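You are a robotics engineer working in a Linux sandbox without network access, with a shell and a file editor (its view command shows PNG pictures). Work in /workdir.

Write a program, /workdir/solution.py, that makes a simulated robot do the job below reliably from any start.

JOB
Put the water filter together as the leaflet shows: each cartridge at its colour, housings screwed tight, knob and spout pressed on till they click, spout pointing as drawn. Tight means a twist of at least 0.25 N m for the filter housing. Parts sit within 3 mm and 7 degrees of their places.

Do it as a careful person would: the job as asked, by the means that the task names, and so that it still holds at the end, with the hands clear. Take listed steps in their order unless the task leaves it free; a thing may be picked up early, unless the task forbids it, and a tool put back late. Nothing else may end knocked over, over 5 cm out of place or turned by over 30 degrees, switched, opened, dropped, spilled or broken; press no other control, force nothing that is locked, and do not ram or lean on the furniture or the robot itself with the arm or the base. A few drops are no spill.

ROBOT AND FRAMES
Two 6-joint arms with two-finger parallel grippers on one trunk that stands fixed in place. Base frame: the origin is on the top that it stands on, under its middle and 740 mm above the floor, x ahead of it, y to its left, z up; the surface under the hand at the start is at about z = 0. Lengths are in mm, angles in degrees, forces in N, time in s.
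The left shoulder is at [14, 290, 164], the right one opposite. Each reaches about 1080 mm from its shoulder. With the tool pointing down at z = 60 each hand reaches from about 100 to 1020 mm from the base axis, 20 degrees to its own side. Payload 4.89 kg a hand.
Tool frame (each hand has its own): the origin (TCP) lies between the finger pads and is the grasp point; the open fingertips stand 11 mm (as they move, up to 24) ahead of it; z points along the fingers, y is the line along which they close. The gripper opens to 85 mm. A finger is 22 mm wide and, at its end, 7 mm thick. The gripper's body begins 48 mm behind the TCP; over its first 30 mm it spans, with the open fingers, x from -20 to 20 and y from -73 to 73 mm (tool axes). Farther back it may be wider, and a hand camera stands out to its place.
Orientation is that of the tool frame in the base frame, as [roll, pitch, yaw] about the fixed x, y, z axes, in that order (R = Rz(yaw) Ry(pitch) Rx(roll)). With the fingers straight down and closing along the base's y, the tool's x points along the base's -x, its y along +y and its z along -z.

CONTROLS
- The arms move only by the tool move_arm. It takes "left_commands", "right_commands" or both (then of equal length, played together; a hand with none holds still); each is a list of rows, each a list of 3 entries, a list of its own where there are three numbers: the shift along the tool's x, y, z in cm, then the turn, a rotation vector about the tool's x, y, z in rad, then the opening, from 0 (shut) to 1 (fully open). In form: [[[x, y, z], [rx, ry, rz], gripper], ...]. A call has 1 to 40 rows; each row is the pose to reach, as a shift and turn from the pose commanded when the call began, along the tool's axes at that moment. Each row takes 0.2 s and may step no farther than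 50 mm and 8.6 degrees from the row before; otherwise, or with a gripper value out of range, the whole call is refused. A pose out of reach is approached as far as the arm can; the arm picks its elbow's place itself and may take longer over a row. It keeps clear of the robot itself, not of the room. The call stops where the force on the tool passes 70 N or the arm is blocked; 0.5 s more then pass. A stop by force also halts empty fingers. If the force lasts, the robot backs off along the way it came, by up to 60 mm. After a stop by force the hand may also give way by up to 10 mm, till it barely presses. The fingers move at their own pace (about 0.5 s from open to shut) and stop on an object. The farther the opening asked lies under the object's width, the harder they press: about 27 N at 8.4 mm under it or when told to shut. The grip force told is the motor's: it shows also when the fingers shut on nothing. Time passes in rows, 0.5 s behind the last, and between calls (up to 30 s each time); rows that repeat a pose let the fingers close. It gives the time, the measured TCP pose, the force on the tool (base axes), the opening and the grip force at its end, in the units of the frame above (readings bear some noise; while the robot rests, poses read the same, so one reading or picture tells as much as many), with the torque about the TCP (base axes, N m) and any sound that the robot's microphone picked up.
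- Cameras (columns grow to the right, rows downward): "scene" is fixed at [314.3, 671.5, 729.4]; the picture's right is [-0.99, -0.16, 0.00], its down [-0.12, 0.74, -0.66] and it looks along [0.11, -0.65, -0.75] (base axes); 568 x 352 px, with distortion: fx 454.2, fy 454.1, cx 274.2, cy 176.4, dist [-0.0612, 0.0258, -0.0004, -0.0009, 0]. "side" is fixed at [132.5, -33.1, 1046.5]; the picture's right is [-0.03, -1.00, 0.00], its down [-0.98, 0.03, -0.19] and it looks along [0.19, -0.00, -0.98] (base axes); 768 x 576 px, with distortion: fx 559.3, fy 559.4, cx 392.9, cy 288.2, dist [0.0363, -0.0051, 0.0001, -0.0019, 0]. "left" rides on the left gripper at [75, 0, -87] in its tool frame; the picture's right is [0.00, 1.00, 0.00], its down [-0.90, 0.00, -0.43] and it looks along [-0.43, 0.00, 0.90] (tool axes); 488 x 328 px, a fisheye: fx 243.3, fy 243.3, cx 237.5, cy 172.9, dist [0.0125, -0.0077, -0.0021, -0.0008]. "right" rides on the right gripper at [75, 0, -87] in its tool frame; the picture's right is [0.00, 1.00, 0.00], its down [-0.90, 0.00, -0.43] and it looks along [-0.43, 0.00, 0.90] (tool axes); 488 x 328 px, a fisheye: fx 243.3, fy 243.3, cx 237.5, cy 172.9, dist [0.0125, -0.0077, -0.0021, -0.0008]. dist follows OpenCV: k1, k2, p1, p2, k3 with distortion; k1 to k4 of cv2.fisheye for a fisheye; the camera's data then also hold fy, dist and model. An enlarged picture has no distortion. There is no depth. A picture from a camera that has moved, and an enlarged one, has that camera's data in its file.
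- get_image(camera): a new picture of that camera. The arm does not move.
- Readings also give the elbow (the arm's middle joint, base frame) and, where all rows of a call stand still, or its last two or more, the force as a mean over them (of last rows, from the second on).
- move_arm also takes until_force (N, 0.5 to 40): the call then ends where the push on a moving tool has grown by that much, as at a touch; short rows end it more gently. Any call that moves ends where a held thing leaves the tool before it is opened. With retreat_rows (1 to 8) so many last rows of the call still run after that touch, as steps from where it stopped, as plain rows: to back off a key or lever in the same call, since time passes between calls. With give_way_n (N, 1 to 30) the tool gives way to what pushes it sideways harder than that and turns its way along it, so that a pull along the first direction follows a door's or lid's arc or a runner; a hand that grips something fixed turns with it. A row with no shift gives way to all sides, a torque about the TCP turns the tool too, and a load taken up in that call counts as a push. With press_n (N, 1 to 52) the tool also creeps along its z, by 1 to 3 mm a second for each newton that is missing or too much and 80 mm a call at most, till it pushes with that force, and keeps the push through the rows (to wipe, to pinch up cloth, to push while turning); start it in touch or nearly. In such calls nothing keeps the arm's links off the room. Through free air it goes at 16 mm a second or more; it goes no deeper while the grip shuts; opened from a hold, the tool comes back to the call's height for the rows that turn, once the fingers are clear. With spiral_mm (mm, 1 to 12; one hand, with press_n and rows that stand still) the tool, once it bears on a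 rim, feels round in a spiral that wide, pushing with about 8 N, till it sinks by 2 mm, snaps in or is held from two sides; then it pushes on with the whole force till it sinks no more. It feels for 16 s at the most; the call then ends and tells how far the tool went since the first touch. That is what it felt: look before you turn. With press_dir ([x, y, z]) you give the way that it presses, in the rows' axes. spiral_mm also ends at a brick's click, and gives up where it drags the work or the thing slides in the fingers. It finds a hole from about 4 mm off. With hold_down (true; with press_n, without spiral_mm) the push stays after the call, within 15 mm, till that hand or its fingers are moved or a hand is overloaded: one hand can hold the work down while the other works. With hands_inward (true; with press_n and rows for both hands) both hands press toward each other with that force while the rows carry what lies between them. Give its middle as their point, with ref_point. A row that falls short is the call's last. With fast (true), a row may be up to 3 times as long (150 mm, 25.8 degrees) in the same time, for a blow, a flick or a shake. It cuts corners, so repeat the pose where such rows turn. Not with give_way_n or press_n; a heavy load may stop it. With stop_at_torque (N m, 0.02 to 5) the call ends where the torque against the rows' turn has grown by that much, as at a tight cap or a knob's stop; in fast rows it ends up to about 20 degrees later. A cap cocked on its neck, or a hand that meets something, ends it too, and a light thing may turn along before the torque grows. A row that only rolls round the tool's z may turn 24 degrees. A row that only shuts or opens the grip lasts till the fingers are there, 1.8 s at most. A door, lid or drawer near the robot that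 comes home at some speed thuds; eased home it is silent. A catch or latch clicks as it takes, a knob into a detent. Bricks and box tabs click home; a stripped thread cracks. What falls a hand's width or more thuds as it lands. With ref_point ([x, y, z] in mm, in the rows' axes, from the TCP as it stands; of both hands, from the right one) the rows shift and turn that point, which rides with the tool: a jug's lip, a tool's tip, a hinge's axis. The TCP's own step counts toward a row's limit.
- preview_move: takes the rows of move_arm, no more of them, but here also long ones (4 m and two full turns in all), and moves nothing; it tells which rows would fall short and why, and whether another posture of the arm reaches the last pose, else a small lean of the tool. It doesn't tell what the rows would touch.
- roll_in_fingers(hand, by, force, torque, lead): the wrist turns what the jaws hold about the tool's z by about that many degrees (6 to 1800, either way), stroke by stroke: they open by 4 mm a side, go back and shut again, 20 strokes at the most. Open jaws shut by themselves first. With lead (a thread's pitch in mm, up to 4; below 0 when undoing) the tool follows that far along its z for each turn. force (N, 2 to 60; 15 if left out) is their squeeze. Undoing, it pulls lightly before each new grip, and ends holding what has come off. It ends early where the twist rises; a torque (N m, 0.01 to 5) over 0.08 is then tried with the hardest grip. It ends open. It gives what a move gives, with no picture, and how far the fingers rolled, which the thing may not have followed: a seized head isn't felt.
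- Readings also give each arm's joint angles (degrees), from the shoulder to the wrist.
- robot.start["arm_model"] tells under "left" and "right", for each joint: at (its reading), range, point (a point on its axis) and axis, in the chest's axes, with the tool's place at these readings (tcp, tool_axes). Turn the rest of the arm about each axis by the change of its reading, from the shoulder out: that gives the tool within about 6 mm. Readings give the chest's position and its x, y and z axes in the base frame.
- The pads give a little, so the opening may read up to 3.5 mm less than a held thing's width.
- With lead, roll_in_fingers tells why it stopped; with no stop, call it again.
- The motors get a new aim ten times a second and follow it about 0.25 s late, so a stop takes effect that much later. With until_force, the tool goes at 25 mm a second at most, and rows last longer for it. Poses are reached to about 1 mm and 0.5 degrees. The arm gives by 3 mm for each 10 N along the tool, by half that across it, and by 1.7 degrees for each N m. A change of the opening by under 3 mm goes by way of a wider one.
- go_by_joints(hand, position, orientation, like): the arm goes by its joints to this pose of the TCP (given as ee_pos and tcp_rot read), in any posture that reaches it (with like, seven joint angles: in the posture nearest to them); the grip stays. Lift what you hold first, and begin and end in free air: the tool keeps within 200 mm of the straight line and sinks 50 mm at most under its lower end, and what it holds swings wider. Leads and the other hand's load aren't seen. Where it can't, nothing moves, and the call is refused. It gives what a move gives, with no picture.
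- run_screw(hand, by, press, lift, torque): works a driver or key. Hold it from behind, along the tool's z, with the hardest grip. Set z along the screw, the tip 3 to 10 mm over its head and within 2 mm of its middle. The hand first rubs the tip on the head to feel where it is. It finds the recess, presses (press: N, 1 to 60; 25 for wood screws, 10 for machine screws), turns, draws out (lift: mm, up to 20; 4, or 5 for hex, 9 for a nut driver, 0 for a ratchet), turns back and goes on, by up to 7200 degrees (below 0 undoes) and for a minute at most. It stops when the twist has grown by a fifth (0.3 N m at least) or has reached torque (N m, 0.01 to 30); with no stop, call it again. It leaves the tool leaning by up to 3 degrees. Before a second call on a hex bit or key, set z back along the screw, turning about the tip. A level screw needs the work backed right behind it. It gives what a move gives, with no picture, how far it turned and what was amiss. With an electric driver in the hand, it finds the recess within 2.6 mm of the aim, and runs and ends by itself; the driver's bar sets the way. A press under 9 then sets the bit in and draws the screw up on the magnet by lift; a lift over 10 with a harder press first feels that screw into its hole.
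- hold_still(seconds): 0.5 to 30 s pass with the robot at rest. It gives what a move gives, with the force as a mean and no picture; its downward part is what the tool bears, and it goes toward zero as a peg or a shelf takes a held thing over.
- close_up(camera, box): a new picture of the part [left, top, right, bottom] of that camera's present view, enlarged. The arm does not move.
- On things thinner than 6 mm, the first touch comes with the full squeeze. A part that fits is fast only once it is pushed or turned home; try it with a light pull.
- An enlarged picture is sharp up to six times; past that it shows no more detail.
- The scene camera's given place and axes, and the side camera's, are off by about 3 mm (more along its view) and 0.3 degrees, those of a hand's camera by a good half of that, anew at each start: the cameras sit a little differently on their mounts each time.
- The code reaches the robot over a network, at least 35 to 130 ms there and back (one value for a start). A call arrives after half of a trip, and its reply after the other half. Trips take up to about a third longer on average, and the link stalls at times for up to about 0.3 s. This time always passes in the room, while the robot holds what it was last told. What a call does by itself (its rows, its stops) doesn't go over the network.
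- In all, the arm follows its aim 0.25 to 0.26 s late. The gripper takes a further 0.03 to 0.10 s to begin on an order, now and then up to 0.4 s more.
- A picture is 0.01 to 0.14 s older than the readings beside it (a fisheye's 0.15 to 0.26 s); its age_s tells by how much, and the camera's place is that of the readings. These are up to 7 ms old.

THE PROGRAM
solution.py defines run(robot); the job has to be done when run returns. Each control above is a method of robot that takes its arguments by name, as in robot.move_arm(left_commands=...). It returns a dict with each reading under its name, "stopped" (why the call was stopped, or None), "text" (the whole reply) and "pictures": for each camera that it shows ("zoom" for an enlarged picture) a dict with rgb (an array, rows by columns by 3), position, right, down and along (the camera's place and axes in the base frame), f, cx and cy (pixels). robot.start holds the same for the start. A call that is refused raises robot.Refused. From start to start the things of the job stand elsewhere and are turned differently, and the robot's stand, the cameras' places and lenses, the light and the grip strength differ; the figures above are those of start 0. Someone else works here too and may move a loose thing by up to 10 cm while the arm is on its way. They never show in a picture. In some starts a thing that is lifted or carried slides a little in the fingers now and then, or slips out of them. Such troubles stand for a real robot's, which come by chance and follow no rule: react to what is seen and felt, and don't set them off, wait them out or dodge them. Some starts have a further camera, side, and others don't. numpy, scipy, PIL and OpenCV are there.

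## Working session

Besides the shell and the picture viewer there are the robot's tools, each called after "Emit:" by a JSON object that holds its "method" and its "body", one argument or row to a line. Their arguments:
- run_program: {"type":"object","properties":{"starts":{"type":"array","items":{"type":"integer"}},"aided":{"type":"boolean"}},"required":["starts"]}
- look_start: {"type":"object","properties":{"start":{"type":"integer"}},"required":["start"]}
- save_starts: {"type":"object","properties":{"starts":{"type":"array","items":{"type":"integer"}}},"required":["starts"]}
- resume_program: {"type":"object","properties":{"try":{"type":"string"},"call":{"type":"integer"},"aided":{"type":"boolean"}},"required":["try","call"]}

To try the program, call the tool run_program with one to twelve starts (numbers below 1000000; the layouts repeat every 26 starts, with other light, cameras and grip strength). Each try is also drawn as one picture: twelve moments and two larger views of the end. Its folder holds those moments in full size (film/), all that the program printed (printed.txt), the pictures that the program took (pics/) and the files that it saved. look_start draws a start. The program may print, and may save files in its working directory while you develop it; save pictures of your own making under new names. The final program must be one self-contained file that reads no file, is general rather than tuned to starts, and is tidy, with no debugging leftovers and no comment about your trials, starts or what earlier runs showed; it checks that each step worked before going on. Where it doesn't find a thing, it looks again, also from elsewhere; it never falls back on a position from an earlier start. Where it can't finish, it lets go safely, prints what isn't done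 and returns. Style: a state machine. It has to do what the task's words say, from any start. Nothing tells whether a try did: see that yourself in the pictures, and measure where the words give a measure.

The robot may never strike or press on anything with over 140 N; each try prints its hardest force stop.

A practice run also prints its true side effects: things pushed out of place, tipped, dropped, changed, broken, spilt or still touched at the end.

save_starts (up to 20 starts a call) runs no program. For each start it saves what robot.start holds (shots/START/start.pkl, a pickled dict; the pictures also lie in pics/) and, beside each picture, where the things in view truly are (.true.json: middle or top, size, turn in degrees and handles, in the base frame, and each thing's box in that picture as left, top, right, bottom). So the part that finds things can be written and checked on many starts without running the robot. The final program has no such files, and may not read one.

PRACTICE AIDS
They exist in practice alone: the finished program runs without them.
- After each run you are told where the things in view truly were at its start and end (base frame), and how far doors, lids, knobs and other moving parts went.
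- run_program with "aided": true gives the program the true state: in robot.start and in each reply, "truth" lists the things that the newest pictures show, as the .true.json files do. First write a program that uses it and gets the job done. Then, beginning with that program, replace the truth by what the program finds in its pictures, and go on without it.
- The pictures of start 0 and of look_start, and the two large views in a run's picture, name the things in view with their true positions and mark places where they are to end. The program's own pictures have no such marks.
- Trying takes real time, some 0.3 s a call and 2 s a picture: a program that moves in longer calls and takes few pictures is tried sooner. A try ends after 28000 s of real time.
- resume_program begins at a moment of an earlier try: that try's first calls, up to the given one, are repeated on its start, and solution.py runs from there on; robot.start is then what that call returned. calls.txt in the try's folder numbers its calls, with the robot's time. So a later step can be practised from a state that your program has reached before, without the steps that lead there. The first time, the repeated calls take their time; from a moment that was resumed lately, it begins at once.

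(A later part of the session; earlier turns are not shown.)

```bash
cd /workdir && cat src/e_scene.py src/f_arm.py
```

```text
class Scene:
    """What is known to stand on the table. The parts that are home count as pieces of the base."""

    def __init__(self):
        self.base = self.leaflet = self.board = self.holder = None
        self.bounds = Thing(UNSEEN, Pose())
        self.loose = []
        self.mirages = []   # what was taken for a part, but was not there at a closer look
        self.upset = False  # whether a part may have fallen over

    @property
    def things(self):
        fixed = (self.bounds, self.base, self.leaflet, self.board, self.holder)
        return [thing for thing in fixed if thing] + self.loose

    def others(self, thing):
        return [other for other in self.things if other is not thing]

    def parts(self, kind):
        return [part for part in self.loose if part.kind is kind]

    def mount(self, part, spot):
        """Make a part that is home a piece of the base."""
        self.loose.remove(part)
        seat = Pose((*spot, part.kind.seat))
        pieces = [Solid(seat @ solid.pose, solid.half) for solid in part.kind.solids]
        self.base.kind = Kind(BASE.name, self.base.kind.solids + pieces)

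    def find_stand(self, views, kind, known, in_front=()):
        """The base, the board or the holder: checked where it was, or else searched for."""
        others = self.loose + list(in_front)
        length, width, height = 2 * kind.solids[0].half

        def refined(view, pose, reach):
            return fit([view], Thing(kind, pose), vec(1, 1, 0, 0, 0, 100 / length) * reach / 2, reach, others)

        def best(fits):
            return max(fits, key=lambda found: found.support, default=Fit(None))

        found = best(refined(view, known.pose, 6) for view in views if known)
        if found.support < 0.55:
            avoided = [thing for thing in (self.base, self.board, self.holder, self.bounds)
                       if thing and thing is not known and thing.kind is not UNSEEN]
            fits = []
            for view in views:
                score, pose = find_plate(view, kind.colour, length, width, min(height, 27), range(-90, 90, 3),
                                         others=avoided)
                poses = [pose, pose @ upright((0, 0, 0), 180)]
                if known:
                    poses = [max(poses, key=lambda pose: pose.R[:, 0] @ known.pose.R[:, 0])]
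                fits += [refined(view, pose, 8) for pose in poses if score > 0.3]
            if best(fits).support > found.support + 0.1:
                found = best(fits)
        return Thing(kind, found.pose) if found.support > 0.35 else None

    def find_base(self, views, in_front=()):
        base = self.find_stand(views, self.base.kind if self.base else BASE, self.base, in_front)
        if base and not self.base:
            self.bounds = Thing(SURROUNDINGS, base.pose)
        self.base = base or self.base
        return base is not None

    def find_leaflet(self, views):
        yaws = heading(self.base.pose.R[:, 0]) + np.arange(-30, 31, 3)
        score, pose = max((find_plate(view, "white", 420, 0, 0, yaws, (1, 0, 0, 0), [self.base, self.bounds])
                           for view in views), key=lambda found: found[0])
        if score > 0.35:
            self.leaflet = Thing(LEAFLET, pose)

    def find_supports(self, views):
        self.board = self.find_stand(views, BOARD, self.board) or self.board
        self.holder = self.find_stand(views, HOLDER, self.holder) or self.holder

    def score(self, views, part, others):
        """How well a part matches the pictures in which it should be plain to see; None if there are none."""
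        scores = []
        for view in views:
            free, pixels = uncovered(view, part.kind, others), view.project(part.skin)
            if np.mean(view.shows(pixels) * sample(free, pixels[None])[0]) > 0.6:
                scores.append(match(view, part, free, 7)[0])
        return np.mean(scores) - 0.1 * part.is_lying if scores else None

    def distrust(self, part):
        """By how much a match counts less where there have been mirages."""
        return 0.2 * sum(mirage.kind is part.kind and norm(mirage.middle - part.middle) < 20 for mirage in self.mirages)

    def search(self, views, kind, count, instead=None):
        """The likeliest parts of a kind that are not known yet, at most so many."""
        others = self.others(instead)
        guesses = []
        if kind is SPOUT and self.holder:
            foot = self.holder.pose.p + SPOUT_IN_HOLDER * UP
            guesses += [(views[0], Thing(SPOUT, upright(foot, yaw))) for yaw in range(0, 360, 6)]
        if kind is not SPOUT or self.upset:
            tilts = kind.tilts if self.upset else (0,)
            guesses += [(view, part) for view in views for part in find_parts(view, kind, others, tilts)]
        scored = [((self.score(views, part, others) or kind.least_score) - self.distrust(part), view, part)
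                  for view, part in guesses]
        found = []
        for score, view, part in sorted(scored, key=lambda item: -item[0]):
            if len(found) < count and score >= kind.least_score and is_possible(view, part, found):
                found.append(Thing(kind, part.pose, is_doubtful=self.upset))
        return found

    def follow(self, views):
        """Keep up with the loose parts that have been moved."""
        for part in self.loose:
            others = self.others(part)
            score = self.score(views, part, others)
            if score is not None and score < part.kind.least_score:
                for found in self.search(views, part.kind, 1, instead=part):
                    is_near = self.upset or norm(found.pose.p - part.pose.p) < 130
                    if is_near and (self.score(views, found, others) or 0) > 1.4 * score:
                        part.pose, part.is_doubtful = found.pose, found.is_doubtful

    def complete(self, views, kinds):
        """Look for the parts that are wanted and not known; the black ones last, as they are easily mistaken."""
        for kind in sorted(dict.fromkeys(kinds), key=lambda kind: kind.colour == "black"):
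            lacking = kinds.count(kind) - len(self.parts(kind))
            if lacking > 0:
                self.loose += self.search(views, kind, lacking)
        return all(len(self.parts(kind)) >= kinds.count(kind) for kind in kinds)

    def likely_poses(self, part, view, tilts):
        """The ways of resting about its place that match a picture best, for a part that may have fallen."""
        kind, others = part.kind, self.others(part)
        free, place = uncovered(view, kind, others), (*part.middle[:2], resting_height(part.middle, others))
        found = [match(view, Thing(kind, posture.shifted(place)), free, 55) for posture in postures(kind, tilts)]
        return [thing.pose for _, thing in sorted(found, key=lambda item: -item[0])[:25]]

    def identify(self, part, view, zooms):
        """Find out how a part rests, be it askew on something else; tell whether it is there at all.

        The last of the enlarged pictures is taken from the view.
        """
        kind, others = part.kind, self.others(part)
        guesses = self.likely_poses(part, view, kind.tilts)
        if 90 in kind.tilts:
            guesses += find_lying(view, kind, part.middle, 55)[:8]
        found = best_fit(zooms, kind, guesses + [part.pose], (4, 4, 0, 0, 0, 5), 5, others)
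        if kind.leans and len(zooms) > 1:
            guesses = [found.pose] + self.likely_poses(part, view, kind.leans)
            askew = best_fit(zooms, kind, guesses, (4, 4, 5, 5, 5, 5), 5, others)
            found = askew if askew.evidence > 1.3 * max(found.evidence, 10) else found
        return self.confirm(part, view, found)

    def measure(self, part, view, closer):
        """Find a part's place exactly, from a close view and its enlargement; tell whether it is there at all."""
        kind, others = part.kind, self.others(part)
        if kind is SPOUT and part.is_standing:
            is_in_holder = self.holder and self.holder.distance(part.pose.p[None])[0] < 0
            foot = self.holder.pose.p + SPOUT_IN_HOLDER * UP if is_in_holder else part.pose.p
            guesses = [upright(foot, heading(part.pose.R[:, 0]) + yaw) for yaw in (0, -5, 5, -10, 10)]
            found = best_fit([closer], kind, guesses, (1.5, 1.5, 0, 0, 0, 3), 4, others)
        else:
            found = best_fit([closer], kind, [part.pose], (4, 4, 0, 0, 0, 5 * part.is_lying), 8, others)
        return self.confirm(part, view, found)

    def confirm(self, part, view, found):
        """Take over a fit. If it is too poor, forget the part, and don't be taken in by it again."""
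        seen = Thing(part.kind, found.pose)
        score = self.score([view], seen, self.others(part)) or 1
        leniency = 0.6 if seen.is_lying else 1
        if found.support > 0.25 * leniency and score >= part.kind.least_score * leniency:
            part.pose = found.pose
            return True
        self.loose.remove(part)
        self.mirages.append(part)
        return False

    def room(self, points, part):
        """How far points are from all but this part. The robot counts as bigger than it is, as it is hard to work near."""
        robot = [MAST[0].distance(points) - 60] + [foot.distance(points) - 110 for foot in ARM_FEET]
        return np.min([thing.distance(points) for thing in self.others(part)] + robot, axis=0)

    def free_spots(self, part, radius):
        """Places on the table with this much room around them, the best first."""
        spots = self.base.pose(corners(np.arange(-360, 361, 40), np.arange(-300, 61, 40), [10]))
        room = self.room(spots, part) - radius
        order = np.argsort(norm(spots - part.middle) - 5 * np.minimum(room, 60))
        return [spots[i] * (1, 1, 0) for i in order if room[i] > 0 and spots[i, 0] > 100]

    def read_labels(self, view):
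        """The cartridges in the order of the colours on the base's front."""
        patch = corners(np.linspace(-30, 30, 21), [0], (-6, -4, 4, 6))
        pixels = [view.project((self.base.pose @ label.pose)(patch))[None] for label in LABELS]
        return max(permutations(CARTRIDGES), key=lambda kinds: sum(
            sample(view.shade(kind.colour), at).mean() for kind, at in zip(kinds, pixels)))


# ---------------------------------------------------------------------------------------------
# Moving the arms
# ---------------------------------------------------------------------------------------------

ROW_TIME, ROW_SHIFT, ROW_TURN, MOST_ROWS = 0.2, 44, 8, 40
PARKS = [vec(pan, -20, 60, 40, 90, 0) for pan in (45, 0, -45)]
TRAVEL_ROOM = vec(18, 28, 12, 20)   # to the things, the arm itself, the mast and the other arm
WORK_ROOM = vec(2, 18, 0, 10)
HOVER = 60                          # the tool looks from this far above its work
FINGER_PLAY = 18                    # by this much the fingers open wider than a part
COMPLIANCE = vec(0.15, 0.15, 0.3)   # mm for each N


class Setback(Exception):
    """A step did not go as it should."""


class Rig:
    """The robot, its latest readings, what it has heard, and the scene around it."""

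    def __init__(self, robot):
        self.robot, self.reply = robot, robot.start
        self.sounds = []
        self.scene = Scene()
        self.arms = [Arm(self, side) for side in ("left", "right")]

    def call(self, control, **arguments):
        reply = getattr(self.robot, control)(**arguments)
        if "left_ee_pos" in reply:
            self.reply = reply
        for heard in re.findall(r"^heard: (.*)", reply["text"], re.MULTILINE):
            self.sounds += re.findall(r"snap|click|pop", heard)
        return reply


class Arm:
    def __init__(self, rig, side):
        self.rig, self.side = rig, side
        self.kinematics = Kinematics(side, rig.reply["arm_model"][side]["point"][0])
        self.aim, self.opening = self.pose, FULL_GAP    # as commanded
        self.load = None    # the held thing, with its pose in the tool frame
        self.mount, self.cast, self.is_calibrated = CAMERA, None, False
        picture = rig.reply["pictures"].get(side) or rig.call("get_image", camera=side)["pictures"][side]
        self.camera_offset = tool_of(picture).p - self.pose.p

    def reading(self, name):
        return np.array(self.rig.reply[f"{self.side}_{name}"], float)

    @property
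    def other(self):
        return next(arm for arm in self.rig.arms if arm is not self)

    @property
    def pose(self):
        return Pose(self.reading("ee_pos"), Rotation.from_euler("xyz", self.reading("tcp_rot"), True).as_matrix())

    @property
    def joints(self):
        return self.kinematics.joints(self.pose)

    @property
    def gap(self):
        return float(self.reading("finger_gap"))

    @property
    def held(self):
        """The load where it is in the room, as a list of one thing or none."""
        return [Thing(self.load.kind, self.pose @ self.load.pose)] if self.load else []

    def look(self, box=None):
        """A picture from the hand camera, or an enlarged part of it."""
        if box:
            picture = self.rig.call("close_up", camera=self.side, box=box)["pictures"]["zoom"]
        else:
            picture = self.rig.call("get_image", camera=self.side)["pictures"][self.side]
        arms = (joined(arm.spheres(arm.joints), without="link ends") for arm in self.rig.arms)
        links = [np.c_[centres[0], radii] for centres, radii in arms]
        tool = tool_of(picture).shifted(-self.camera_offset)
        view = View(picture, tool, self.mount, np.concatenate([MAST_SPHERES, *links]), self.cast)
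        self.cast = view.cast
        return view

    def zoom(self, view, points):
        """An enlarged picture of the part of a view that shows these points."""
        pixels = view.project(points)
        middle, half = (pixels.min(axis=0) + pixels.max(axis=0)) / 2, np.ptp(pixels, axis=0).max() / 2 + 25
        middle = np.clip(middle, 40, view.size - 40)
        return self.look(np.clip([middle - half, middle + half], 0, view.size).round().astype(int).ravel().tolist())

    def closer(self, view, part, solids=slice(None)):
        """A picture that is good enough to measure a part in: chrome needs an enlarged one."""
        if part.kind.colour != "chrome":
            return view
        return self.zoom(view, part.pose(np.concatenate([solid.hull for solid in part.kind.solids[solids]])))

    def find_load(self, view):
        """See how the held part sits in the fingers, where it may have slid or swung; tell whether it shows."""
        load, down = self.load, -self.pose.R[2]
        step, is_spout = min(np.degrees(7 / norm(load.pose.p)), 8), load.kind is SPOUT
        swings = sorted(np.r_[-np.arange(step, 18, step), np.arange(0, 18, step)], key=abs)
        guesses = [Pose(slide * down, turn(X, sway) @ turn(Y, swing)) @ load.pose
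                   for slide, swing, sway in product((0, 6, 12, 19, 27), swings, (0, -4, 4) if is_spout else [0])]
        view = self.closer(view, self.held[0], slice(3))
        found = best_fit([view], load.kind, guesses, (2, 0.5, 2, 2 if is_spout else 0.5, 2, 0), 5, held=True)
        if found.support < (0.45 if is_spout else 0.3):
            return False
        load.pose = found.pose
        return True

    def spheres(self, qs, gap=None, load=None):
        hand = hand_spheres(self.gap if gap is None else gap)
        if load:
            hand = np.r_[hand, np.c_[load.skin, np.zeros(len(load.skin))]]
        return self.kinematics.spheres(qs, hand)

    def room(self, qs, gap=None, load=None, ignore=(), other=None):
        """For rows of joint angles: the distances that TRAVEL_ROOM lists."""
        links = self.spheres(qs, gap, load)
        centres, radii = joined(links, without="shoulder")
        distances = [thing.distance(centres) for thing in self.rig.scene.things if thing not in ignore]
        to_things = (np.min([centres[..., 2] + WORK_ROOM[0], *distances], axis=0) - radii).min(axis=1)
        to_itself = np.min([sphere_gap(links[a], links[b]) for a in ("hand", "wrist")
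                            for b in ("shoulder", "upper arm")], axis=0)
        centres, radii = joined(links, without="link ends")
        to_mast = np.min([(solid.distance(centres) - radii).min(axis=1) for solid in MAST], axis=0)
        others = joined(self.other.spheres(self.other.joints if other is None else other), without="link ends")
        return np.stack([to_things, to_itself, to_mast, sphere_gap((centres, radii), others)], axis=1)

    def rows(self, poses, opening):
        rows, twist = [], np.zeros(3)
        for step in (self.aim.inverse() @ pose for pose in poses):
            short = turn_vector(step.R)
            twist = min((short + laps * 2 * np.pi * unit(short) for laps in (0, -1, 1)), key=lambda v: norm(v - twist))
            rows.append([(step.p / 10).tolist(), twist.tolist(), opening / FULL_GAP])
        return {f"{self.side}_commands": rows}

    def track(self, expected=None):
        """Keep up with the commanded pose, from which rows count and which the readings show only roughly."""
        felt = self.pose.shifted(-self.reading("ft_force") * COMPLIANCE)
        if expected is None or norm(felt.p - expected.p) > 8:
            self.aim = felt
        else:
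            self.aim = between(expected, felt, 0.3 / max(norm(felt.p - expected.p) / 1.5, 1))

    def play(self, poses, **options):
        """Run one call of rows through the poses."""
        reply = self.rig.call("move_arm", **self.rows(poses, self.opening), **options)
        fell_short, is_lost = "out of reach" in reply["text"], "left the tool" in reply["text"]
        self.track(None if fell_short or reply["stopped"] or "press_n" in options else poses[-1])
        if self.load and (is_lost or self.gap < self.load.kind.width - 5):
            name, self.load = self.load.kind.name, None
            self.rig.scene.upset = True
            raise Setback(f"the {name} slipped out of the fingers")
        if fell_short and norm(self.pose.p - poses[-1].p) > 6 or reply["stopped"] and not options and not is_lost:
            raise Setback(f"the {self.side} arm did not get to its goal: {reply['stopped'] or 'out of reach'}")
        return reply

    def glide(self, goal, speed=150, rest=0, **options):
        """Move in a straight line, then stand still for some rows."""
        count = max(norm(goal.p - self.aim.p) / (speed * ROW_TIME), turn_angle(self.aim.R.T @ goal.R) / ROW_TURN, 1)
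        shares = np.linspace(0, 1, min(int(np.ceil(count)), MOST_ROWS - rest) + 1)[1:]
        return self.play([between(self.aim, goal, share) for share in shares] + rest * [goal], **options)

    def set_fingers(self, opening):
        self.opening = float(np.clip(opening, 0, FULL_GAP))
        return self.play([self.aim])

    def feel_to(self, goal, speed, force):
        """Move slowly in a straight line; tell whether the tool met something on the way."""
        return bool(self.glide(goal, speed, until_force=force)["stopped"])

    def press(self, force, **options):
        """Push straight down."""
        self.play(8 * [self.aim], press_n=force, press_dir=(-self.aim.R[2]).tolist(), **options)

    def relax(self):
        """Give way until the tool no longer pushes on anything."""
        if norm(self.reading("ft_force")) > 4:
            self.glide(self.pose)

    def line(self, a, b):
        """Rows of joint angles that lead from a to b in steps that the arm accepts."""
        qs = np.linspace(a, b, 31)
        tcp, axes = self.kinematics.chain(qs)[3:]
        twists = Rotation.from_matrix(axes[:-1].transpose(0, 2, 1) @ axes[1:]).magnitude()
        effort = np.max([norm(np.diff(tcp, axis=0)) / ROW_SHIFT, np.degrees(twists) / ROW_TURN,
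                         np.abs(np.diff(qs, axis=0)).max(axis=1) / (1.5 * ROW_TURN)], axis=0)
        spent = np.r_[0, np.cumsum(effort + 1e-6)]
        shares = np.interp(np.linspace(0, spent[-1], int(np.ceil(spent[-1])) + 1), spent, np.linspace(0, 1, 31))
        return a + shares[1:, None] * (b - a)

    def is_clear(self, qs, gap):
        """Whether a path keeps its distance; near and above its ends it may be as close as these are."""
        qs = np.r_[qs[:1], np.stack([(qs[:-1] + qs[1:]) / 2, qs[1:]], axis=1).reshape(-1, 6)]
        room = self.room(qs, gap, self.load)
        way = np.r_[0, np.cumsum(norm(np.diff(self.kinematics.chain(qs)[3][:, :2], axis=0)))][:, None]
        near_ends = np.minimum(room[0] - 5 + 0.1 * way, room[-1] - 1.5 + 0.1 * (way[-1] - way))
        return np.all(room >= np.minimum(TRAVEL_ROOM, near_ends))

    def routes(self, target):
        """Clear paths to these joint angles, the shortest first."""
        kinematics, start = self.kinematics, self.joints
        gap = max(self.gap, self.opening)

        def away(q, back):
            """Ways to leave a pose: straight up, or else back along the fingers and then up."""
            pose = kinematics.poses(q)[0] @ Pose((0, 0, -back))
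            raised = (kinematics.reach(pose.raised(height)) for height in range(0 if back else 40, 241, 40))
            stops = list(takewhile(lambda stop: stop is not None, raised))
            return [stops[:count] for count in (0, 1, 3, 6) if count <= len(stops)]

        def through(stops):
            stops = [start, *stops, target]
            return np.concatenate([[start]] + [self.line(a, b) for a, b in zip(stops, stops[1:])])

        detours = [[np.r_[pan, lift, elbow, lift + elbow, 90, (start[5] + target[5]) / 2]]
                   for pan in (start[0], (start[0] + target[0]) / 2, target[0], 10)
                   for lift, elbow in ((-20, 100), (10, 65), (-20, 60))]
        for back, middles in product((0, 60), ([[]], detours)):
            paths = [through(rise + middle + drop[::-1])
                     for rise, middle, drop in product(away(start, back), middles, away(target, 0))]
            yield from (path for path in sorted(paths, key=len) if self.is_clear(path, gap))

    def refusal(self, poses):
        """The first of these poses that the robot itself finds out of its reach, if any."""
        picked = [poses[i] for i in np.unique(np.linspace(0, len(poses) - 1, MOST_ROWS).round().astype(int))]
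        widest = max(self.opening, self.load.kind.width + FINGER_PLAY if self.load else 0)
        try:
            reply = self.rig.call("preview_move", **self.rows(picked, widest))
        except self.rig.robot.Refused:
            return picked[len(picked) // 2]
        short = re.search(r"fall short: row (\d+)", reply["text"])
        return short and picked[int(short[1]) - 1]

    def travel(self, goal, then=()):
        """Go round all that is in the way to a pose, if the poses in `then` can be reached from it."""
        target, barred = self.kinematics.reach(goal), []
        for path in self.routes(target) if target is not None else ():
            poses = self.kinematics.poses(path[1:])
            if any(is_close(pose, bar) for pose, bar in product(poses, barred)):
                continue
            barred.append(self.refusal([*poses, *then]))
            if not barred[-1]:
                self.follow(poses)
                return True
            if len(barred) > 10 or any(is_close(pose, barred[-1]) for pose in (goal, *then)):
                break
        return False

    def withdraw(self):
        """Draw the hand up from its work or, where the arm is too cramped for that, back."""
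        for goal in (self.aim.raised(HOVER), self.aim @ Pose((0, 0, -HOVER))):
            if not self.refusal([goal]):
                self.glide(goal, speed=70, rest=1)
                break

    def follow(self, poses):
        while poses:
            count = len(list(takewhile(lambda pose: turn_angle(self.aim.R.T @ pose.R) < 165, poses[:MOST_ROWS - 2])))
            leg, poses = poses[:count], poses[count:]
            self.play([between(self.aim, leg[0], 0.5)] + leg + leg[-1:])

    def is_parked(self):
        return any(np.abs(self.joints - park).max() < 5 for park in PARKS)

    def park(self):
        if not self.is_parked() and not any(self.travel(pose) for pose in self.kinematics.poses(PARKS)):
            raise Setback(f"the {self.side} arm finds no way to its resting place")
```

```bash
cd /workdir && cat src/g_plan.py; cat dev/debug.py dev/x_drop.py dev/x_sp.py dev/x_cfg.py
```

```text
# ---------------------------------------------------------------------------------------------
# Choosing a grasp
# ---------------------------------------------------------------------------------------------

SQUEEZE = 9         # the fingers are told to shut this much under a part's width
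SHOVE = 60          # a part that no grasp reaches is pushed this far


class Goal(Enum):
    """Where a part is taken: to its seat, or to a free spot of the table from which it can be taken better."""
    SEAT = auto()
    UPRIGHT = auto()
    ON_SIDE = auto()


@dataclass
class Grasp:
    arm: Arm
    part: Thing
    hold: Pose      # the tool in the part's frame
    goal: Goal
    cost: float
    setbacks: int = 0

    @property
    def tool(self):
        return self.part.pose @ self.hold


def slant(tool):
    return 180 - tool.tilt


def holds(part, lean, goal):
    """The ways to hold a part with the tool this far off its axis, each from the deepest to the shallowest.

    A part is held by its top, unless it is to lie on its side: then by its foot, or anywhere if it lies already.
    """
    kind = part.kind
    pinch, depth, yaws = kind.pinch, kind.depth, range(0, 360, 180 if kind is SPOUT else 15)
    if kind is SPOUT and part.is_lying:
        pinch, depth, yaws = LYING_SPOUT_PINCH, LYING_SPOUT_DEPTH, (90, 270)
    ends = [Pose(), kind.reversal] if part.is_lying else [kind.reversal]
    pinches = [pinch, kind.height / 2 * UP] if part.is_lying and goal is Goal.ON_SIDE else [pinch]
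    for end, point, yaw, sign in product(ends if goal is Goal.ON_SIDE else [Pose()], pinches, yaws, {1, -1} if lean else {1}):
        tool = end @ tool_pose(point, yaw, sign * lean)
        yield [tool @ Pose((0, 0, share * depth - fingertip(kind.width))) for share in (1, 0.75, 0.5, 0.33)]


def effort(arm, tool, width, part=None, slack=0, play=FINGER_PLAY):
    """How awkward it is to hold a part of this width at a tool pose and above it; infinite where it can't be done."""
    qs = [arm.kinematics.reach(tool.raised(height)) for height in (0, HOVER / 3, HOVER)]
    if any(q is None for q in qs):
        return np.inf
    spare = np.concatenate([arm.room(qs, gap, ignore=[part], other=PARKS[0]) - WORK_ROOM
                            for gap in {width, width + play}])
    if spare.min() < -slack:
        return np.inf
    cramped = np.maximum(14 - spare.min(axis=1), 0).mean()
    elbow, swing, roll = qs[0][[2, 4, 5]]
    folded = np.maximum([elbow - 145, abs(swing - 90) - 40, 0.1 * (abs(roll) - 120)], 0).sum()
    return slant(tool) + 2 * cramped + folded


def placings(arm, part, hold, goal, seat, slack=0):
    """The part's poses at its goal that this hold allows, each with its cost, the best first."""
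    kind, found = part.kind, []
    if goal is Goal.SEAT:
        hand = hand_spheres(kind.width)
        lift = 3.5 - min((hold(hand[:, :3])[:, 2] - hand[:, 3]).min(), 0)
        for yaw in range(0, 360, 360 if kind is SPOUT else 15):
            pose = seat @ upright((0, 0, 0), yaw)
            tool = (pose @ hold).raised(lift)
            view_across = tool.R[:, 0] @ seat.R[:, 1]
            cost = effort(arm, tool, kind.width, part, slack)
            found.append((cost + 8 * (1 - abs(view_across)) + 4 * view_across, pose))
    else:
        posture = kind.resting(turn(Y, 90 * (goal is Goal.ON_SIDE)) @ turn(UP, -heading(hold.axis)))
        radius = (kind.height if goal is Goal.ON_SIDE else kind.width) / 2 + 25
        for rank, spot in enumerate(arm.rig.scene.free_spots(part, radius)[:30]):
            poses = [upright(spot, yaw) @ posture for yaw in range(0, 360, 30)]
            found += [(effort(arm, pose @ hold, kind.width, part, slack) + rank, pose) for pose in poses]
            if sum(cost < np.inf for cost, _ in found) >= 12:
                break
    return sorted((item for item in found if item[0] < np.inf), key=lambda item: item[0])


def grasps(rig, parts, lean, goal, seat, failed):
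    """The best grasps on these parts from which they can be taken to the goal. Those that have failed come last,
    and are left out after the second time.
    """
    found = []
    for arm, part in product(rig.arms, parts):
        kind, placing_costs = part.kind, {}
        for depths in holds(part, lean, goal):
            tool = part.pose @ depths[0]
            if slant(tool) > 62 or abs(tool.R[2, 1]) > 0.55 or arm.kinematics.reach(tool) is None:
                continue
            costs = (effort(arm, part.pose @ hold, kind.width, part) + 10 * i for i, hold in enumerate(depths))
            cost, hold = next(((cost, hold) for cost, hold in zip(costs, depths) if cost < np.inf), (np.inf, None))
            if hold is None:
                continue
            alike = tuple(np.r_[hold.R[0 if kind is SPOUT else 2:].ravel(), hold.p[2] / 100].round(2))
            if alike not in placing_costs:
                options = placings(arm, part, hold, goal, seat)
                placing_costs[alike] = options[0][0] if options else np.inf
            turning = np.abs(arm.kinematics.joints(tool) - arm.joints).max()
            cost += placing_costs[alike] + 0.03 * turning + 6 * (not arm.other.is_parked())
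            cost += 0.01 * norm(tool.p - seat.p) + 0.03 * norm(tool.p - arm.kinematics.base)
            cost += 30 * abs(tool.R[2, 1]) + (0, 30, np.inf)[min(sum(is_close(tool, other) for other in failed), 2)]
            eye = (tool.raised(HOVER) @ CAMERA).p
            cost += 25 * any(solid.hides(eye, part.middle[None], 15)[0] for solid in MAST)
            if kind is SPOUT and hold.R[0, 0] > 0.5:
                cost += 25  # the gooseneck would hide the plug from the camera
            if cost < np.inf:
                found.append(Grasp(arm, part, hold, goal, cost))
    return sorted(found, key=lambda grasp: grasp.cost)[:8]


def tactics(part):
    """The goals and leans with which to try to take a part, in the order of choice."""
    if part.kind is SPOUT:
        return [(Goal.SEAT, lean) for lean in ((60, 75, 45, 90) if part.is_lying else (0, 15, 30, 45))]
    if part.is_standing:
        by_table = [(Goal.UPRIGHT, lean) for lean in (0, 30, 45, 60)]
        return [(Goal.SEAT, 0), (Goal.SEAT, 15), *by_table, (Goal.SEAT, 30)]
    by_top = [(Goal.UPRIGHT, lean) for lean in (60, 70, 45, 90, 30) if part.is_lying]
    return by_top + [(Goal.ON_SIDE, lean) for lean in ((90, 70, 45) if part.is_lying else (45, 60, 35))]


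def shoves(rig, part):
    """Arms, with the poses between which their shut fingers can push a part to more room, the best first."""
    obstacles = rig.scene.others(part) + MAST + ARM_FEET

    def room(shift):
        return np.minimum(rig.scene.room(part.skin + shift, part), 40).mean()

    def is_open(shift):
        return all(thing.distance(part.skin + shift).min() > min(thing.distance(part.skin).min(), 0) - 4
                   for thing in obstacles)

    def gain(way):
        """The room that is won for each push, where it may take several."""
        pushes = takewhile(lambda count: is_open(count * way), (0.2, 0.5, 1, 2, 3, 4))
        return max([(room(count * way) - room(0)) / count for count in pushes if count >= 1], default=0)

    ways = circle(SHOVE, 0, 24) @ turn(UP, heading(part.pose.axis)).T
    for way in sorted((way for way in ways if gain(way) > 0), key=gain, reverse=True):
        for lean, height in product((0, 25, -25, 50, -50), (0.5, 0.15, 0.85)):
            behind = part.pose(height * part.kind.height * UP) - np.linspace(0, 2, 71)[:, None] * way
            tips = behind[np.argmax(part.distance(behind) > 16)] - part.kind.width / 4 * UP
            for arm, yaw in product(sorted(rig.arms, key=lambda arm: norm(arm.kinematics.base - tips)), range(0, 360, 30)):
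                start = tool_pose(tips, yaw, lean) @ Pose((0, 0, -fingertip(0)))
                end = start.shifted(way * (1 + 10 / SHOVE))
                if effort(arm, start, 0, play=0) + effort(arm, end, 0, part, play=0) < np.inf:
                    yield arm, start, end


def outlooks(rig, part, faces, angle, tried):
    """Arms and tool poses from which a face of a part is seen at about this angle to its axis, the best first.

    Each face is given as a pose whose z points into it. The poses that have been tried come later.
    """
    found = []
    for face, yaw, lean, distance in product(faces, range(0, 360, 30), (-20, 0, 20), (170, 240, 330)):
        camera = tool_pose((0, 0, 0), yaw, lean) @ CAMERA
        eye, off = face.p - distance * camera.axis, abs(turn_angle(turn_onto(face.axis, camera.axis)) - angle)
        if off < 57 and not any(thing.hides(eye, face.p[None] + 10 * UP, 5)[0] for thing in rig.scene.others(part)):
            tool = tool_pose(eye - camera.p, yaw, lean)
            cost = distance + 3 * off + 50 * sum(turn_angle(tool.R.T @ pose.R) < 10 and norm(tool.p - pose.p) < 50
                                                 for pose in tried)
            found += [(cost + 0.1 * (norm(tool.p - arm.pose.p) + norm(tool.p - arm.kinematics.base)), arm, tool)
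                      for arm in rig.arms]
    return ((arm, tool) for _, arm, tool in sorted(found, key=lambda item: item[0])
            if effort(arm, tool, FULL_GAP, slack=-10, play=0) < np.inf)




import pickle as _pickle, time as _time, traceback as _tb
np.set_printoptions(precision=1, suppress=True, linewidth=200)
_LOG = open('log.txt', 'w'); _VIEWS = []; _S = dict(t0=_time.time(), job=None, state='', n=0, truth=[])
_PEND = []
def _log(*a):
    if _PEND: print(*max(_PEND, key=lambda p: p[1])[2], '(%d)' % len(_PEND), file=_LOG); _PEND.clear()
    if a: print(*a, file=_LOG, flush=True)
_STD = ('time_s', 'left_', 'right_', 'chest ', 'left joints', 'right joints')
_call = Rig.call
def _dcall(self, control, **kw):
    _S['n'] += 1
    try: r = _call(self, control, **kw)
    except self.robot.Refused as e:
        _log('   #%d REFUSED' % _S['n'], control, str(e)[:200]); raise
    if r.get('truth'): _S['truth'] = r['truth']
    ex = ' | '.join(l for l in r['text'].split('\n') if not l.startswith(_STD)).replace("the force on the tool changed by as much as was asked; the commanded pose now lies on the row's line, as far along as the tool got", 'touch')
    opts = {k: v for k, v in kw.items() if not k.endswith('commands') and k != 'press_dir'}
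    if control in ('move_arm', 'roll_in_fingers', 'hold_still'):
        k = kw.get('hand') or ('left' if 'left_commands' in kw else 'right')
        _log('   #%d %s%d' % (_S['n'], k[0], len(kw.get(k + '_commands', ''))), opts or '', r[k + '_ee_pos'], r[k + '_tcp_rot'], 'F', r[k + '_ft_force'], 'Mz', r[k + '_moment'][2], 'gap', r[k + '_finger_gap'], ex[:400])
    elif control == 'preview_move' and 'every row' not in r['text']: _log('   #%d preview' % _S['n'], ex[:300])
    return r
Rig.call = _dcall
_look = Arm.look
def _dlook(self, box=None):
    _S['truth'] = []
    v = _look(self, box); J = _S['job']; v.index = len(_VIEWS)
    ser = lambda t: (t.kind.name, t.pose.p.copy(), t.pose.R.copy())
    _VIEWS.append(dict(state=_S['state'], side=self.side, call=_S['n'], done=11 - len(J.steps), rgb=v.rgb.astype(np.uint8), truth=_S['truth'],
        view={k: (x.p, x.R) if isinstance(x, Pose) else x for k, x in v.__dict__.items() if k not in ('rgb', 'light', 'shades')},
        things=[ser(t) for t in J.scene.things], load=self.load and ser(self.load), fits=[]))
    _log('   #%d look %d' % (_S['n'], v.index))
    return v
Arm.look = _dlook
def _note(v, kind, guess, f, held, extra=''):
    P = v.tool @ f.pose if held else f.pose
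    _VIEWS[v.index]['fits'].append((kind.name, P.p, P.R, f.support, held))
    key = {'yellow': 'sediment', 'black': 'carbon', 'green': 'mineral'}.get(kind.name.split()[0], kind.name)
    mid = P((27.5, 0, 81) if kind is SPOUT else (0, 8.5, 32) if key == 'base' else (0, 0, kind.height / 2))
    tr = [t for t in _VIEWS[v.index]['truth'] if t['name'].replace('cartridge', '').strip().endswith(key)]
    t = min(tr, key=lambda t: norm(mid - t['centre']), default=None)
    if _S['state'] != 'survey' or f.support > .3 and kind.width:
        if _PEND and _PEND[0][0] != (kind.name, extra[:1]): _log()
        _PEND.append(((kind.name, extra[:1]), f.support, ('     fit v%d %s%s sup %.2f ev %.0f at %s moved %s turned %.1f' % (v.index, kind.name, ' HELD' * held, f.support, f.evidence, P.p, f.pose.p - guess.p, turn_angle(f.pose.R @ guess.R.T)),
         'err %s tilt %.1f/%s' % (mid - t['centre'], P.tilt, t['tilt']) if t else '', extra)))
_fit, _best_fit = fit, best_fit
def fit(views, thing, spread, reach, others=(), held=False, **kw):
    f = _fit(views, thing, spread, reach, others, held, **kw)
    if not _S.get('quiet'): _note(views[-1], thing.kind, thing.pose, f, held, 'mount %s' % f.mount_error.p if kw else '')
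    return f
def best_fit(views, kind, guesses, spread, reach, others=(), held=False):
    _S['quiet'] = True; f = _best_fit(views, kind, guesses, spread, reach, others, held); _S['quiet'] = False
    _note(views[-1], kind, guesses[0], f, held); return f
_hd = has_hole
def has_hole(v, end, r):
    d = _hd(v, end, r); _log('     hole v%d %d' % (v.index, d)); return d
def _wrap(name):
    inner = getattr(Job, name)
    def state(self):
        _S['state'] = name
        _log('%s %s t=%.0f real=%.0f #%d' % (name.upper(), '[%d %s sb%s]' % (11 - len(self.steps), self.step.kind.name, self.step.setbacks) if self.steps else '', self.rig.reply['time_s'], _time.time() - _S['t0'], _S['n']))
        try: out = inner(self)
        except Exception as e:
            _log('!!!', name, type(e).__name__, e); raise
        if name == 'survey': _log('     scene', '; '.join('%s%s %s' % (t.kind.name[:9], ' LYING' * int(t.is_lying), t.pose.p.round()) for t in self.scene.things[1:]))
        if name == 'inspect': _log('     parts', '; '.join('%s tilt %.0f axis %.0f' % (t.middle.round(), t.pose.tilt, heading(t.pose.axis)) for t in self.scene.parts(self.step.kind)))
        if name == 'choose' and out is State.AIM: _log('     grasp', self.arm.side, self.grip.goal.name, 'slant %.0f cost %.0f' % (slant(self.grip.tool), self.grip.cost), self.grip.tool.p)
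        return out
    setattr(Job, name, state)
for _s in State:
    if _s is not State.END: _wrap(_s.name.lower())
def run(robot):
    J = _S['job'] = Job(robot)
    try:
        if '_setup' in globals(): _setup(J)
        J.run()
    except Exception: _log(_tb.format_exc()); print(_tb.format_exc()[-600:])
    finally:
        _pickle.dump(_VIEWS, open('views.pkl', 'wb')); print('t', J.rig.reply['time_s'], 'real', round(_time.time() - _S['t0']), 'calls', _S['n'])


def _setup(J):
    import zlib
    rng = np.random.default_rng(zlib.crc32(J.rig.robot.start['pictures']['scene']['rgb'].tobytes()) + _SALT)
    plan = _PLANS[rng.integers(len(_PLANS))]
    def steps(c):
        S = {'s': [Step(SEAL, n) for n in NECKS], 'c': [Step(*p) for p in zip(c, NECKS)], 'h': [Step(HOUSING, n) for n in NECKS],
             'k': [Step(KNOB, STEM)], 'p': [Step(SPOUT, SOCKET)]}
        return [s for k in plan for s in S[k.lower()]]
    Job.leaflet_steps = staticmethod(steps); J.steps = steps(CARTRIDGES)
    complete = J.scene.complete; ALL = [SEAL] * 3 + CARTRIDGES + [HOUSING] * 3 + [KNOB, SPOUT]
    J.scene.complete = lambda views, kinds: complete(views, kinds if J.arm.is_calibrated or J.arm.other.is_calibrated else ALL)
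    letter = lambda k: 'S' if k is SEAL else 'H' if k is HOUSING else 'K' if k is KNOB else 'P' if k is SPOUT else 'C'
    done = set(); follow = Arm.follow; print('plan', plan)
    def follow2(arm, poses):
        if not arm.load or id(J.step) in done or letter(J.step.kind) not in plan: return follow(arm, poses)
        done.add(id(J.step)); _KEEP.append(J.step)
        k = 0 if rng.random() < 0.55 else int(rng.integers(1, len(poses) + 1))
        if k: follow(arm, poses[:k])
        a = rng.uniform(0, 6.3); tip = rng.uniform(4, 16) if J.step.kind is not KNOB else rng.uniform(10, 32)
        arm.glide(Pose(arm.aim.p, turn(vec(np.cos(a), np.sin(a), 0), tip) @ arm.aim.R))
        _log('DROP', J.step.kind.name, 'at', arm.held[0].pose.p, 'row', k, 'of', len(poses)); print('DROP', J.step.kind.name, arm.held[0].pose.p.round())
        arm.opening = arm.load.kind.width + 8
        arm.rig.call('move_arm', **arm.rows([arm.aim] * 3, arm.opening))
        arm.load = None; J.scene.upset = True; arm.track()
        raise Setback('dropped on purpose')
    Arm.follow = follow2
_KEEP = []


_setup0 = _setup
def _setup(J):
    _setup0(J)
    # a first seating that points aside; every outlook after a drop, then stop
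    over = Job.over_seat; n = []
    def over2(self, h):
        P = over(self, h)
        if self.step.kind is SPOUT and _ASIDE and not self.step.setbacks:
            c = self.seat.p; P = upright(c, _ASIDE) @ Pose(-c) @ P
        return P
    Job.over_seat = over2
    click = Job.click
    def click2(self):
        if self.step.kind is SPOUT and _ASIDE and not self.step.setbacks:
            self.arm.load.pose = self.arm.load.pose @ upright((0, 0, 0), -_ASIDE)
        return click(self)
    Job.click = click2
    if _COLLECT:
        comp = J.scene.complete
        def comp2(views, kinds):
            if J.scene.upset and J.step.kind is SPOUT:
                if len(views) >= 8: J.step.setbacks = 99
                return False
            return comp(views, kinds)
        J.scene.complete = comp2
        fos = Job.find_on_seat
        Job.find_on_seat = lambda self, views: len(views) == 1 and fos(self, views)
_SALT, _PLANS, _ASIDE, _COLLECT = 0, ['p'], 16, False
```

```bash
cd /workdir && head -150 runs/024_start1/log.txt | cut -c1-260 | grep -n -A70 "^CHOOSE" | head -110
```

```text
35:CHOOSE [10 spout sb0] t=59 real=136 #38
36-   #40 l14  [111.9, 179.2, 623.4] [-179.8, 0.0, 135.0] F [-0.1, -0.2, 0.0] Mz 0.03 gap 85.3 
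37-   #42 r17  [489.0, -313.1, 209.6] [-179.9, 0.0, 107.9] F [0.5, -0.3, 1.0] Mz 0.02 gap 27.5 
38-     grasp right SEAT slant 0 cost 33 [ 488.2 -315.2  148.6]
39-AIM [10 spout sb0] t=69 real=148 #42
40-   #43 look 14
41-     fit v14 spout holder sup 0.61 ev 40 at [ 485.4 -310.5    0. ] moved [-1.9  1.8  0. ] turned 0.3 err [-0.6 -0.5 -0. ] tilt 0.0/0  (1)
42-   #44 look 15
43-     fit v15 spout sup 0.58 ev 49 at [ 485.9 -312.    20. ] moved [ 0.5 -1.5  0. ] turned 0.6 err [-0.8 -0.2  0. ] tilt 0.0/1  (1)
44-GRASP [10 spout sb0] t=69 real=157 #45
45-   #46 r1  [487.2, -313.2, 197.3] [-179.9, 0.1, 107.5] F [0.8, -0.3, 0.6] Mz 0.07 gap 27.5 
46-   #47 r10 {'until_force': 4} [486.2, -316.2, 148.1] [-179.9, 0.1, 107.5] F [0.4, -0.1, 0.6] Mz 0.02 gap 27.5 
47-   #48 r1  [486.1, -316.2, 148.2] [-179.9, 0.0, 107.5] F [0.5, -0.1, 0.6] Mz 0.0 gap 10.1 
48-   #49 r4  [486.4, -315.2, 195.0] [-179.9, 0.1, 107.5] F [0.5, -0.5, -1.6] Mz -0.01 gap 10.1 
49-CARRY [10 spout sb0] t=76 real=167 #49
50-   #51 r7  [430.8, -111.3, 204.3] [179.8, -0.1, 90.3] F [-0.6, -0.1, -1.0] Mz 0.03 gap 10.1 
51-ALIGN [10 spout sb0] t=79 real=173 #51
52-   #52 look 16
53-   #53 look 17
54-     fit v17 spout HELD sup 0.80 ev 138 at [ 431.2 -105.7   76.5] moved [ 1.3  0.  -0.4] turned 1.2 err [-2.1 -0.2 -0.2] tilt 1.5/2  (1)
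55-     fit v16 base sup 0.81 ev 93 at [405.1  29.8   0. ] moved [ 0.  -0.3  0. ] turned 0.2 err [ 0.6 -0.2  0. ] tilt 0.0/0  (1)
56-   #54 r2  [430.2, -110.5, 203.5] [179.9, 1.3, 105.9] F [0.9, 0.4, -0.2] Mz 0.01 gap 10.1 
57-   #55 look 18
58-   #56 look 19
59-     fit v19 spout HELD sup 0.73 ev 136 at [ 429.6 -107.1   76.6] moved [ 0.8  0.2 -0.7] turned 0.7 err [-1.1 -1.7  0.2] tilt 0.8/0  (1)
60-     fit v18 base sup 0.83 ev 92 at [404.6  29.4   0. ] moved [-0.5 -0.4  0. ] turned 0.0 err [ 0.1 -0.6  0. ] tilt 0.0/0  (1)
61-INSERT [10 spout sb0] t=80 real=184 #56
62-   #57 r1  [429.3, -110.3, 197.6] [-179.9, 1.7, 105.8] F [0.0, -0.5, 0.0] Mz -0.04 gap 10.1 
63-   #58 r22 {'until_force': 3} [428.5, -111.5, 180.3] [179.8, 1.6, 105.8] F [1.1, 0.3, -0.5] Mz -0.01 gap 10.1 stopped in row 10 (right hand): touch
64-CLICK [10 spout sb0] t=84 real=193 #58
65-   #59 r8 {'press_n': 15} [429.5, -110.9, 161.0] [179.9, 1.7, 105.8] F [2.0, 4.7, 13.9] Mz 0.03 gap 10.1 heard: snap
66-RELEASE [10 spout sb0] t=86 real=198 #59
67-   #60 r1  [429.7, -110.7, 161.0] [-180.0, 1.8, 105.8] F [1.7, -0.7, 4.7] Mz 0.01 gap 10.1 
68-   #61 r1  [429.7, -110.7, 161.0] [-180.0, 1.8, 105.8] F [-1.3, -0.3, 0.1] Mz 0.0 gap 27.6 
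69-   #63 r6  [428.0, -111.0, 218.8] [-180.0, 1.8, 105.8] F [0.9, 1.3, -0.7] Mz 0.0 gap 27.6 
70-CHECK [10 spout sb0] t=90 real=205 #63
71-   #64 look 20
72-     fit v20 base sup 0.81 ev 91 at [404.8  29.7   0. ] moved [0.3 0.2 0. ] turned 0.1 err [ 0.3 -0.4  0. ] tilt 0.0/0  (1)
73-   #65 look 21
74-     fit v21 spout sup 0.65 ev 74 at [ 428.9 -109.1   31.9] moved [ 0.5 -0.7 -1.1] turned 18.7 err [-0.1 -0.9 -1.1] tilt 0.2/0  (1)
75:CHOOSE [10 spout sb1] t=90 real=225 #65
76-   #67 r3  [429.1, -111.5, 218.6] [-179.6, 0.5, 108.4] F [-0.2, -0.1, -0.5] Mz -0.03 gap 27.6 
77-     grasp right SEAT slant 0 cost 25 [ 430.2 -111.6  160.5]
78-AIM [10 spout sb1] t=103 real=239 #67
79-   #68 look 22
80-     fit v22 spout holder sup 0.60 ev 21 at [ 485.2 -311.6    0. ] moved [-0.2 -1.   0. ] turned 1.0 err [ 1.2 -1.6 -0. ] tilt 0.0/0  (1)
81-   #69 look 23
82-     fit v23 spout sup 0.70 ev 69 at [ 429.2 -109.1   31.9] moved [ 0.3 -0.   0. ] turned 0.3 err [ 0.1 -1.2 -1.1] tilt 0.0/0  (1)
83-GRASP [10 spout sb1] t=103 real=244 #70
84-   #71 r1  [430.2, -111.6, 206.8] [-179.8, 0.1, 108.9] F [0.0, 1.0, 0.8] Mz -0.04 gap 27.6 
85-   #72 r10 {'until_force': 4} [430.2, -112.2, 159.5] [-179.8, 0.1, 108.9] F [0.1, -0.7, -0.4] Mz 0.0 gap 27.6 
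86-   #73 r1  [430.3, -112.2, 159.7] [-179.9, 0.1, 108.9] F [-0.7, 1.0, -0.1] Mz 0.01 gap 10.0 
87-CLICK [10 spout sb1] t=108 real=251 #73
88-   #74 r25 {'stop_at_torque': 0.4} [429.9, -111.8, 159.8] [-179.1, 0.4, 99.4] F [1.2, 1.1, -0.2] Mz 0.15 gap 10.0 stopped in row 15 (right hand): the torque grew by the amount asked; the commanded pose is now the measured one
89-RELEASE [10 spout sb1] t=113 real=261 #74
90-   #75 r1  [429.9, -111.8, 159.8] [-179.1, 0.4, 99.4] F [-0.4, 0.3, -0.1] Mz -0.01 gap 28.2 
91-   #77 r6  [431.0, -113.9, 219.7] [-179.1, 0.4, 99.5] F [-0.4, -0.3, -0.1] Mz 0.0 gap 28.2 
92-CHECK [10 spout sb1] t=116 real=267 #77
93-   #78 look 24
94-     fit v24 base sup 0.80 ev 90 at [404.6  29.8   0. ] moved [-0.2  0.1  0. ] turned 0.0 err [ 0.1 -0.2  0. ] tilt 0.0/0  (1)
95-   #79 look 25
96-     fit v25 spout sup 0.67 ev 78 at [ 428.6 -109.5   31.8] moved [ 0.4 -1.2 -1.2] turned 18.9 err [-0.6 -0.9 -1.1] tilt 0.4/0  (1)
97:CHOOSE [10 spout sb2] t=116 real=285 #79
98-   #81 r4  [430.3, -110.7, 220.6] [180.0, 0.4, 108.8] F [0.1, 0.0, 0.4] Mz 0.03 gap 28.2 
99-     grasp right SEAT slant 0 cost 25 [ 429.6 -111.4  160.4]
100-AIM [10 spout sb2] t=128 real=299 #81
101-   #82 look 26
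102-     fit v26 spout holder sup 0.54 ev 21 at [ 485.4 -312.6    0. ] moved [-2.4 -0.9  0. ] turned 2.1 err [ 1.4 -2.6 -0. ] tilt 0.0/0  (2)
103-   #83 look 27
104-     fit v27 spout sup 0.63 ev 63 at [ 429.2 -109.1   31.8] moved [0.6 0.4 0. ] turned 0.2 err [ 0.1 -1.1 -1.2] tilt 0.0/0  (1)
105-GRASP [10 spout sb2] t=128 real=307 #84
106-   #85 r1  [428.9, -111.4, 207.8] [179.8, -0.1, 108.7] F [0.3, 0.3, 0.5] Mz -0.02 gap 28.2 
107-   #86 r10 {'until_force': 4} [429.1, -112.5, 160.0] [179.8, 0.0, 108.7] F [-0.4, 0.5, -0.6] Mz 0.02 gap 28.2 
108-   #87 r1  [430.0, -112.1, 160.1] [179.8, -0.1, 108.7] F [3.1, 2.3, -0.6] Mz -0.01 gap 9.8 
109-CLICK [10 spout sb2] t=134 real=313 #87
110-   #88 r25 {'stop_at_torque': 0.4} [429.8, -111.6, 160.2] [-179.0, 0.3, 99.1] F [2.2, 0.5, 0.2] Mz 0.15 gap 9.8 stopped in row 15 (right hand): the torque grew by the amount asked; the commanded pose is now the measured one
111-RELEASE [10 spout sb2] t=139 real=324 #88
112-   #89 r1  [429.7, -111.6, 160.1] [-179.0, 0.3, 99.1] F [-0.3, 1.3, 0.8] Mz -0.01 gap 27.9 
113-   #91 r6  [429.2, -111.6, 221.3] [-179.0, 0.3, 99.1] F [-0.6, -0.5, 0.5] Mz 0.02 gap 27.9 
114-CHECK [10 spout sb2] t=142 real=328 #91
115-   #92 look 28
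116-     fit v28 base sup 0.84 ev 95 at [404.6  29.7   0. ] moved [ 0.  -0.1  0. ] turned 0.0 err [ 0.1 -0.3  0. ] tilt 0.0/0  (1)
117-   #93 look 29
118-     fit v29 spout sup 0.64 ev 74 at [ 428.6 -109.5   31.8] moved [ 0.5 -1.1 -1.2] turned 19.0 err [-0.4 -1.1 -1.1] tilt 0.3/0  (1)
119:CHOOSE [10 spout sb3] t=142 real=349 #93
120-   #95 r4  [429.5, -111.5, 220.0] [179.9, 0.4, 108.5] F [0.0, 0.7, -0.1] Mz 0.04 gap 27.9 
121-     grasp right SEAT slant 0 cost 25 [ 429.8 -111.6  160.4]
122-AIM [10 spout sb3] t=154 real=363 #95
123-   #96 look 30
124-     fit v30 spout holder sup 0.55 ev 20 at [ 485.  -312.6   -0. ] moved [-0.4 -0.1  0. ] turned 0.2 err [ 1.  -2.6 -0. ] tilt 0.0/0  (1)
125-   #97 look 31
126-     fit v31 spout sup 0.70 ev 69 at [ 429.1 -109.1   31.8] moved [0.4 0.4 0. ] turned 0.2 err [-0.  -1.1 -1.2] tilt 0.0/0  (1)
127-GRASP [10 spout sb3] t=154 real=369 #98
128-   #99 r1  [430.6, -112.1, 207.3] [179.7, 0.0, 109.0] F [-0.2, 0.5, 0.2] Mz 0.01 gap 27.9 
129-   #100 r10 {'until_force': 4} [429.7, -111.6, 160.0] [179.7, 0.0, 109.0] F [-0.4, 0.1, -0.3] Mz -0.03 gap 27.9 
130-   #101 r1  [429.9, -111.6, 160.2] [179.8, 0.0, 109.0] F [2.0, 0.2, -0.6] Mz -0.02 gap 9.9 
131-CLICK [10 spout sb3] t=160 real=375 #101
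132-   #102 r25 {'stop_at_torque': 0.4} [428.8, -112.0, 161.3] [-179.9, 0.0, 89.9] F [-1.7, 0.8, 0.8] Mz 0.0 gap 9.9 heard: pop
133-   #103 r8 {'press_n': 15} [429.2, -111.7, 160.1] [-179.7, 0.1, 90.2] F [-1.8, 2.9, 14.8] Mz 0.15 gap 9.9 heard: snap
134-RELEASE [10 spout sb3] t=170 real=398 #103
135-   #104 r1  [429.2, -111.7, 160.1] [-179.7, 0.1, 90.2] F [-0.6, 2.0, 7.8] Mz 0.14 gap 9.9 
136-   #105 r1  [429.3, -111.6, 160.1] [-179.6, 0.1, 90.3] F [-0.7, 0.5, 0.8] Mz 0.0 gap 28.1 
137-   #107 r6  [429.8, -111.9, 218.0] [179.9, 0.3, 89.8] F [0.5, -0.6, 0.8] Mz 0.01 gap 28.1 
138-CHECK [10 spout sb3] t=174 real=405 #107
139-   #108 look 32
140-     fit v32 base sup 0.81 ev 94 at [404.6  29.7   0. ] moved [-0.  0.  0.] turned 0.0 err [ 0.1 -0.3  0. ] tilt 0.0/0  (1)
141-   #109 look 33
142-     fit v33 spout sup 0.70 ev 73 at [ 428.5 -109.6   32.1] moved [ 0.4 -1.2 -0.9] turned 7.5 err [ 0.1 -1.2 -0.6] tilt 0.5/0  (1)
143:CHOOSE [10 spout sb4] t=174 real=421 #109
144-   #111 r3  [429.6, -112.5, 218.9] [179.9, 0.3, 96.8] F [0.2, -0.3, -0.1] Mz 0.02 gap 28.1 
```

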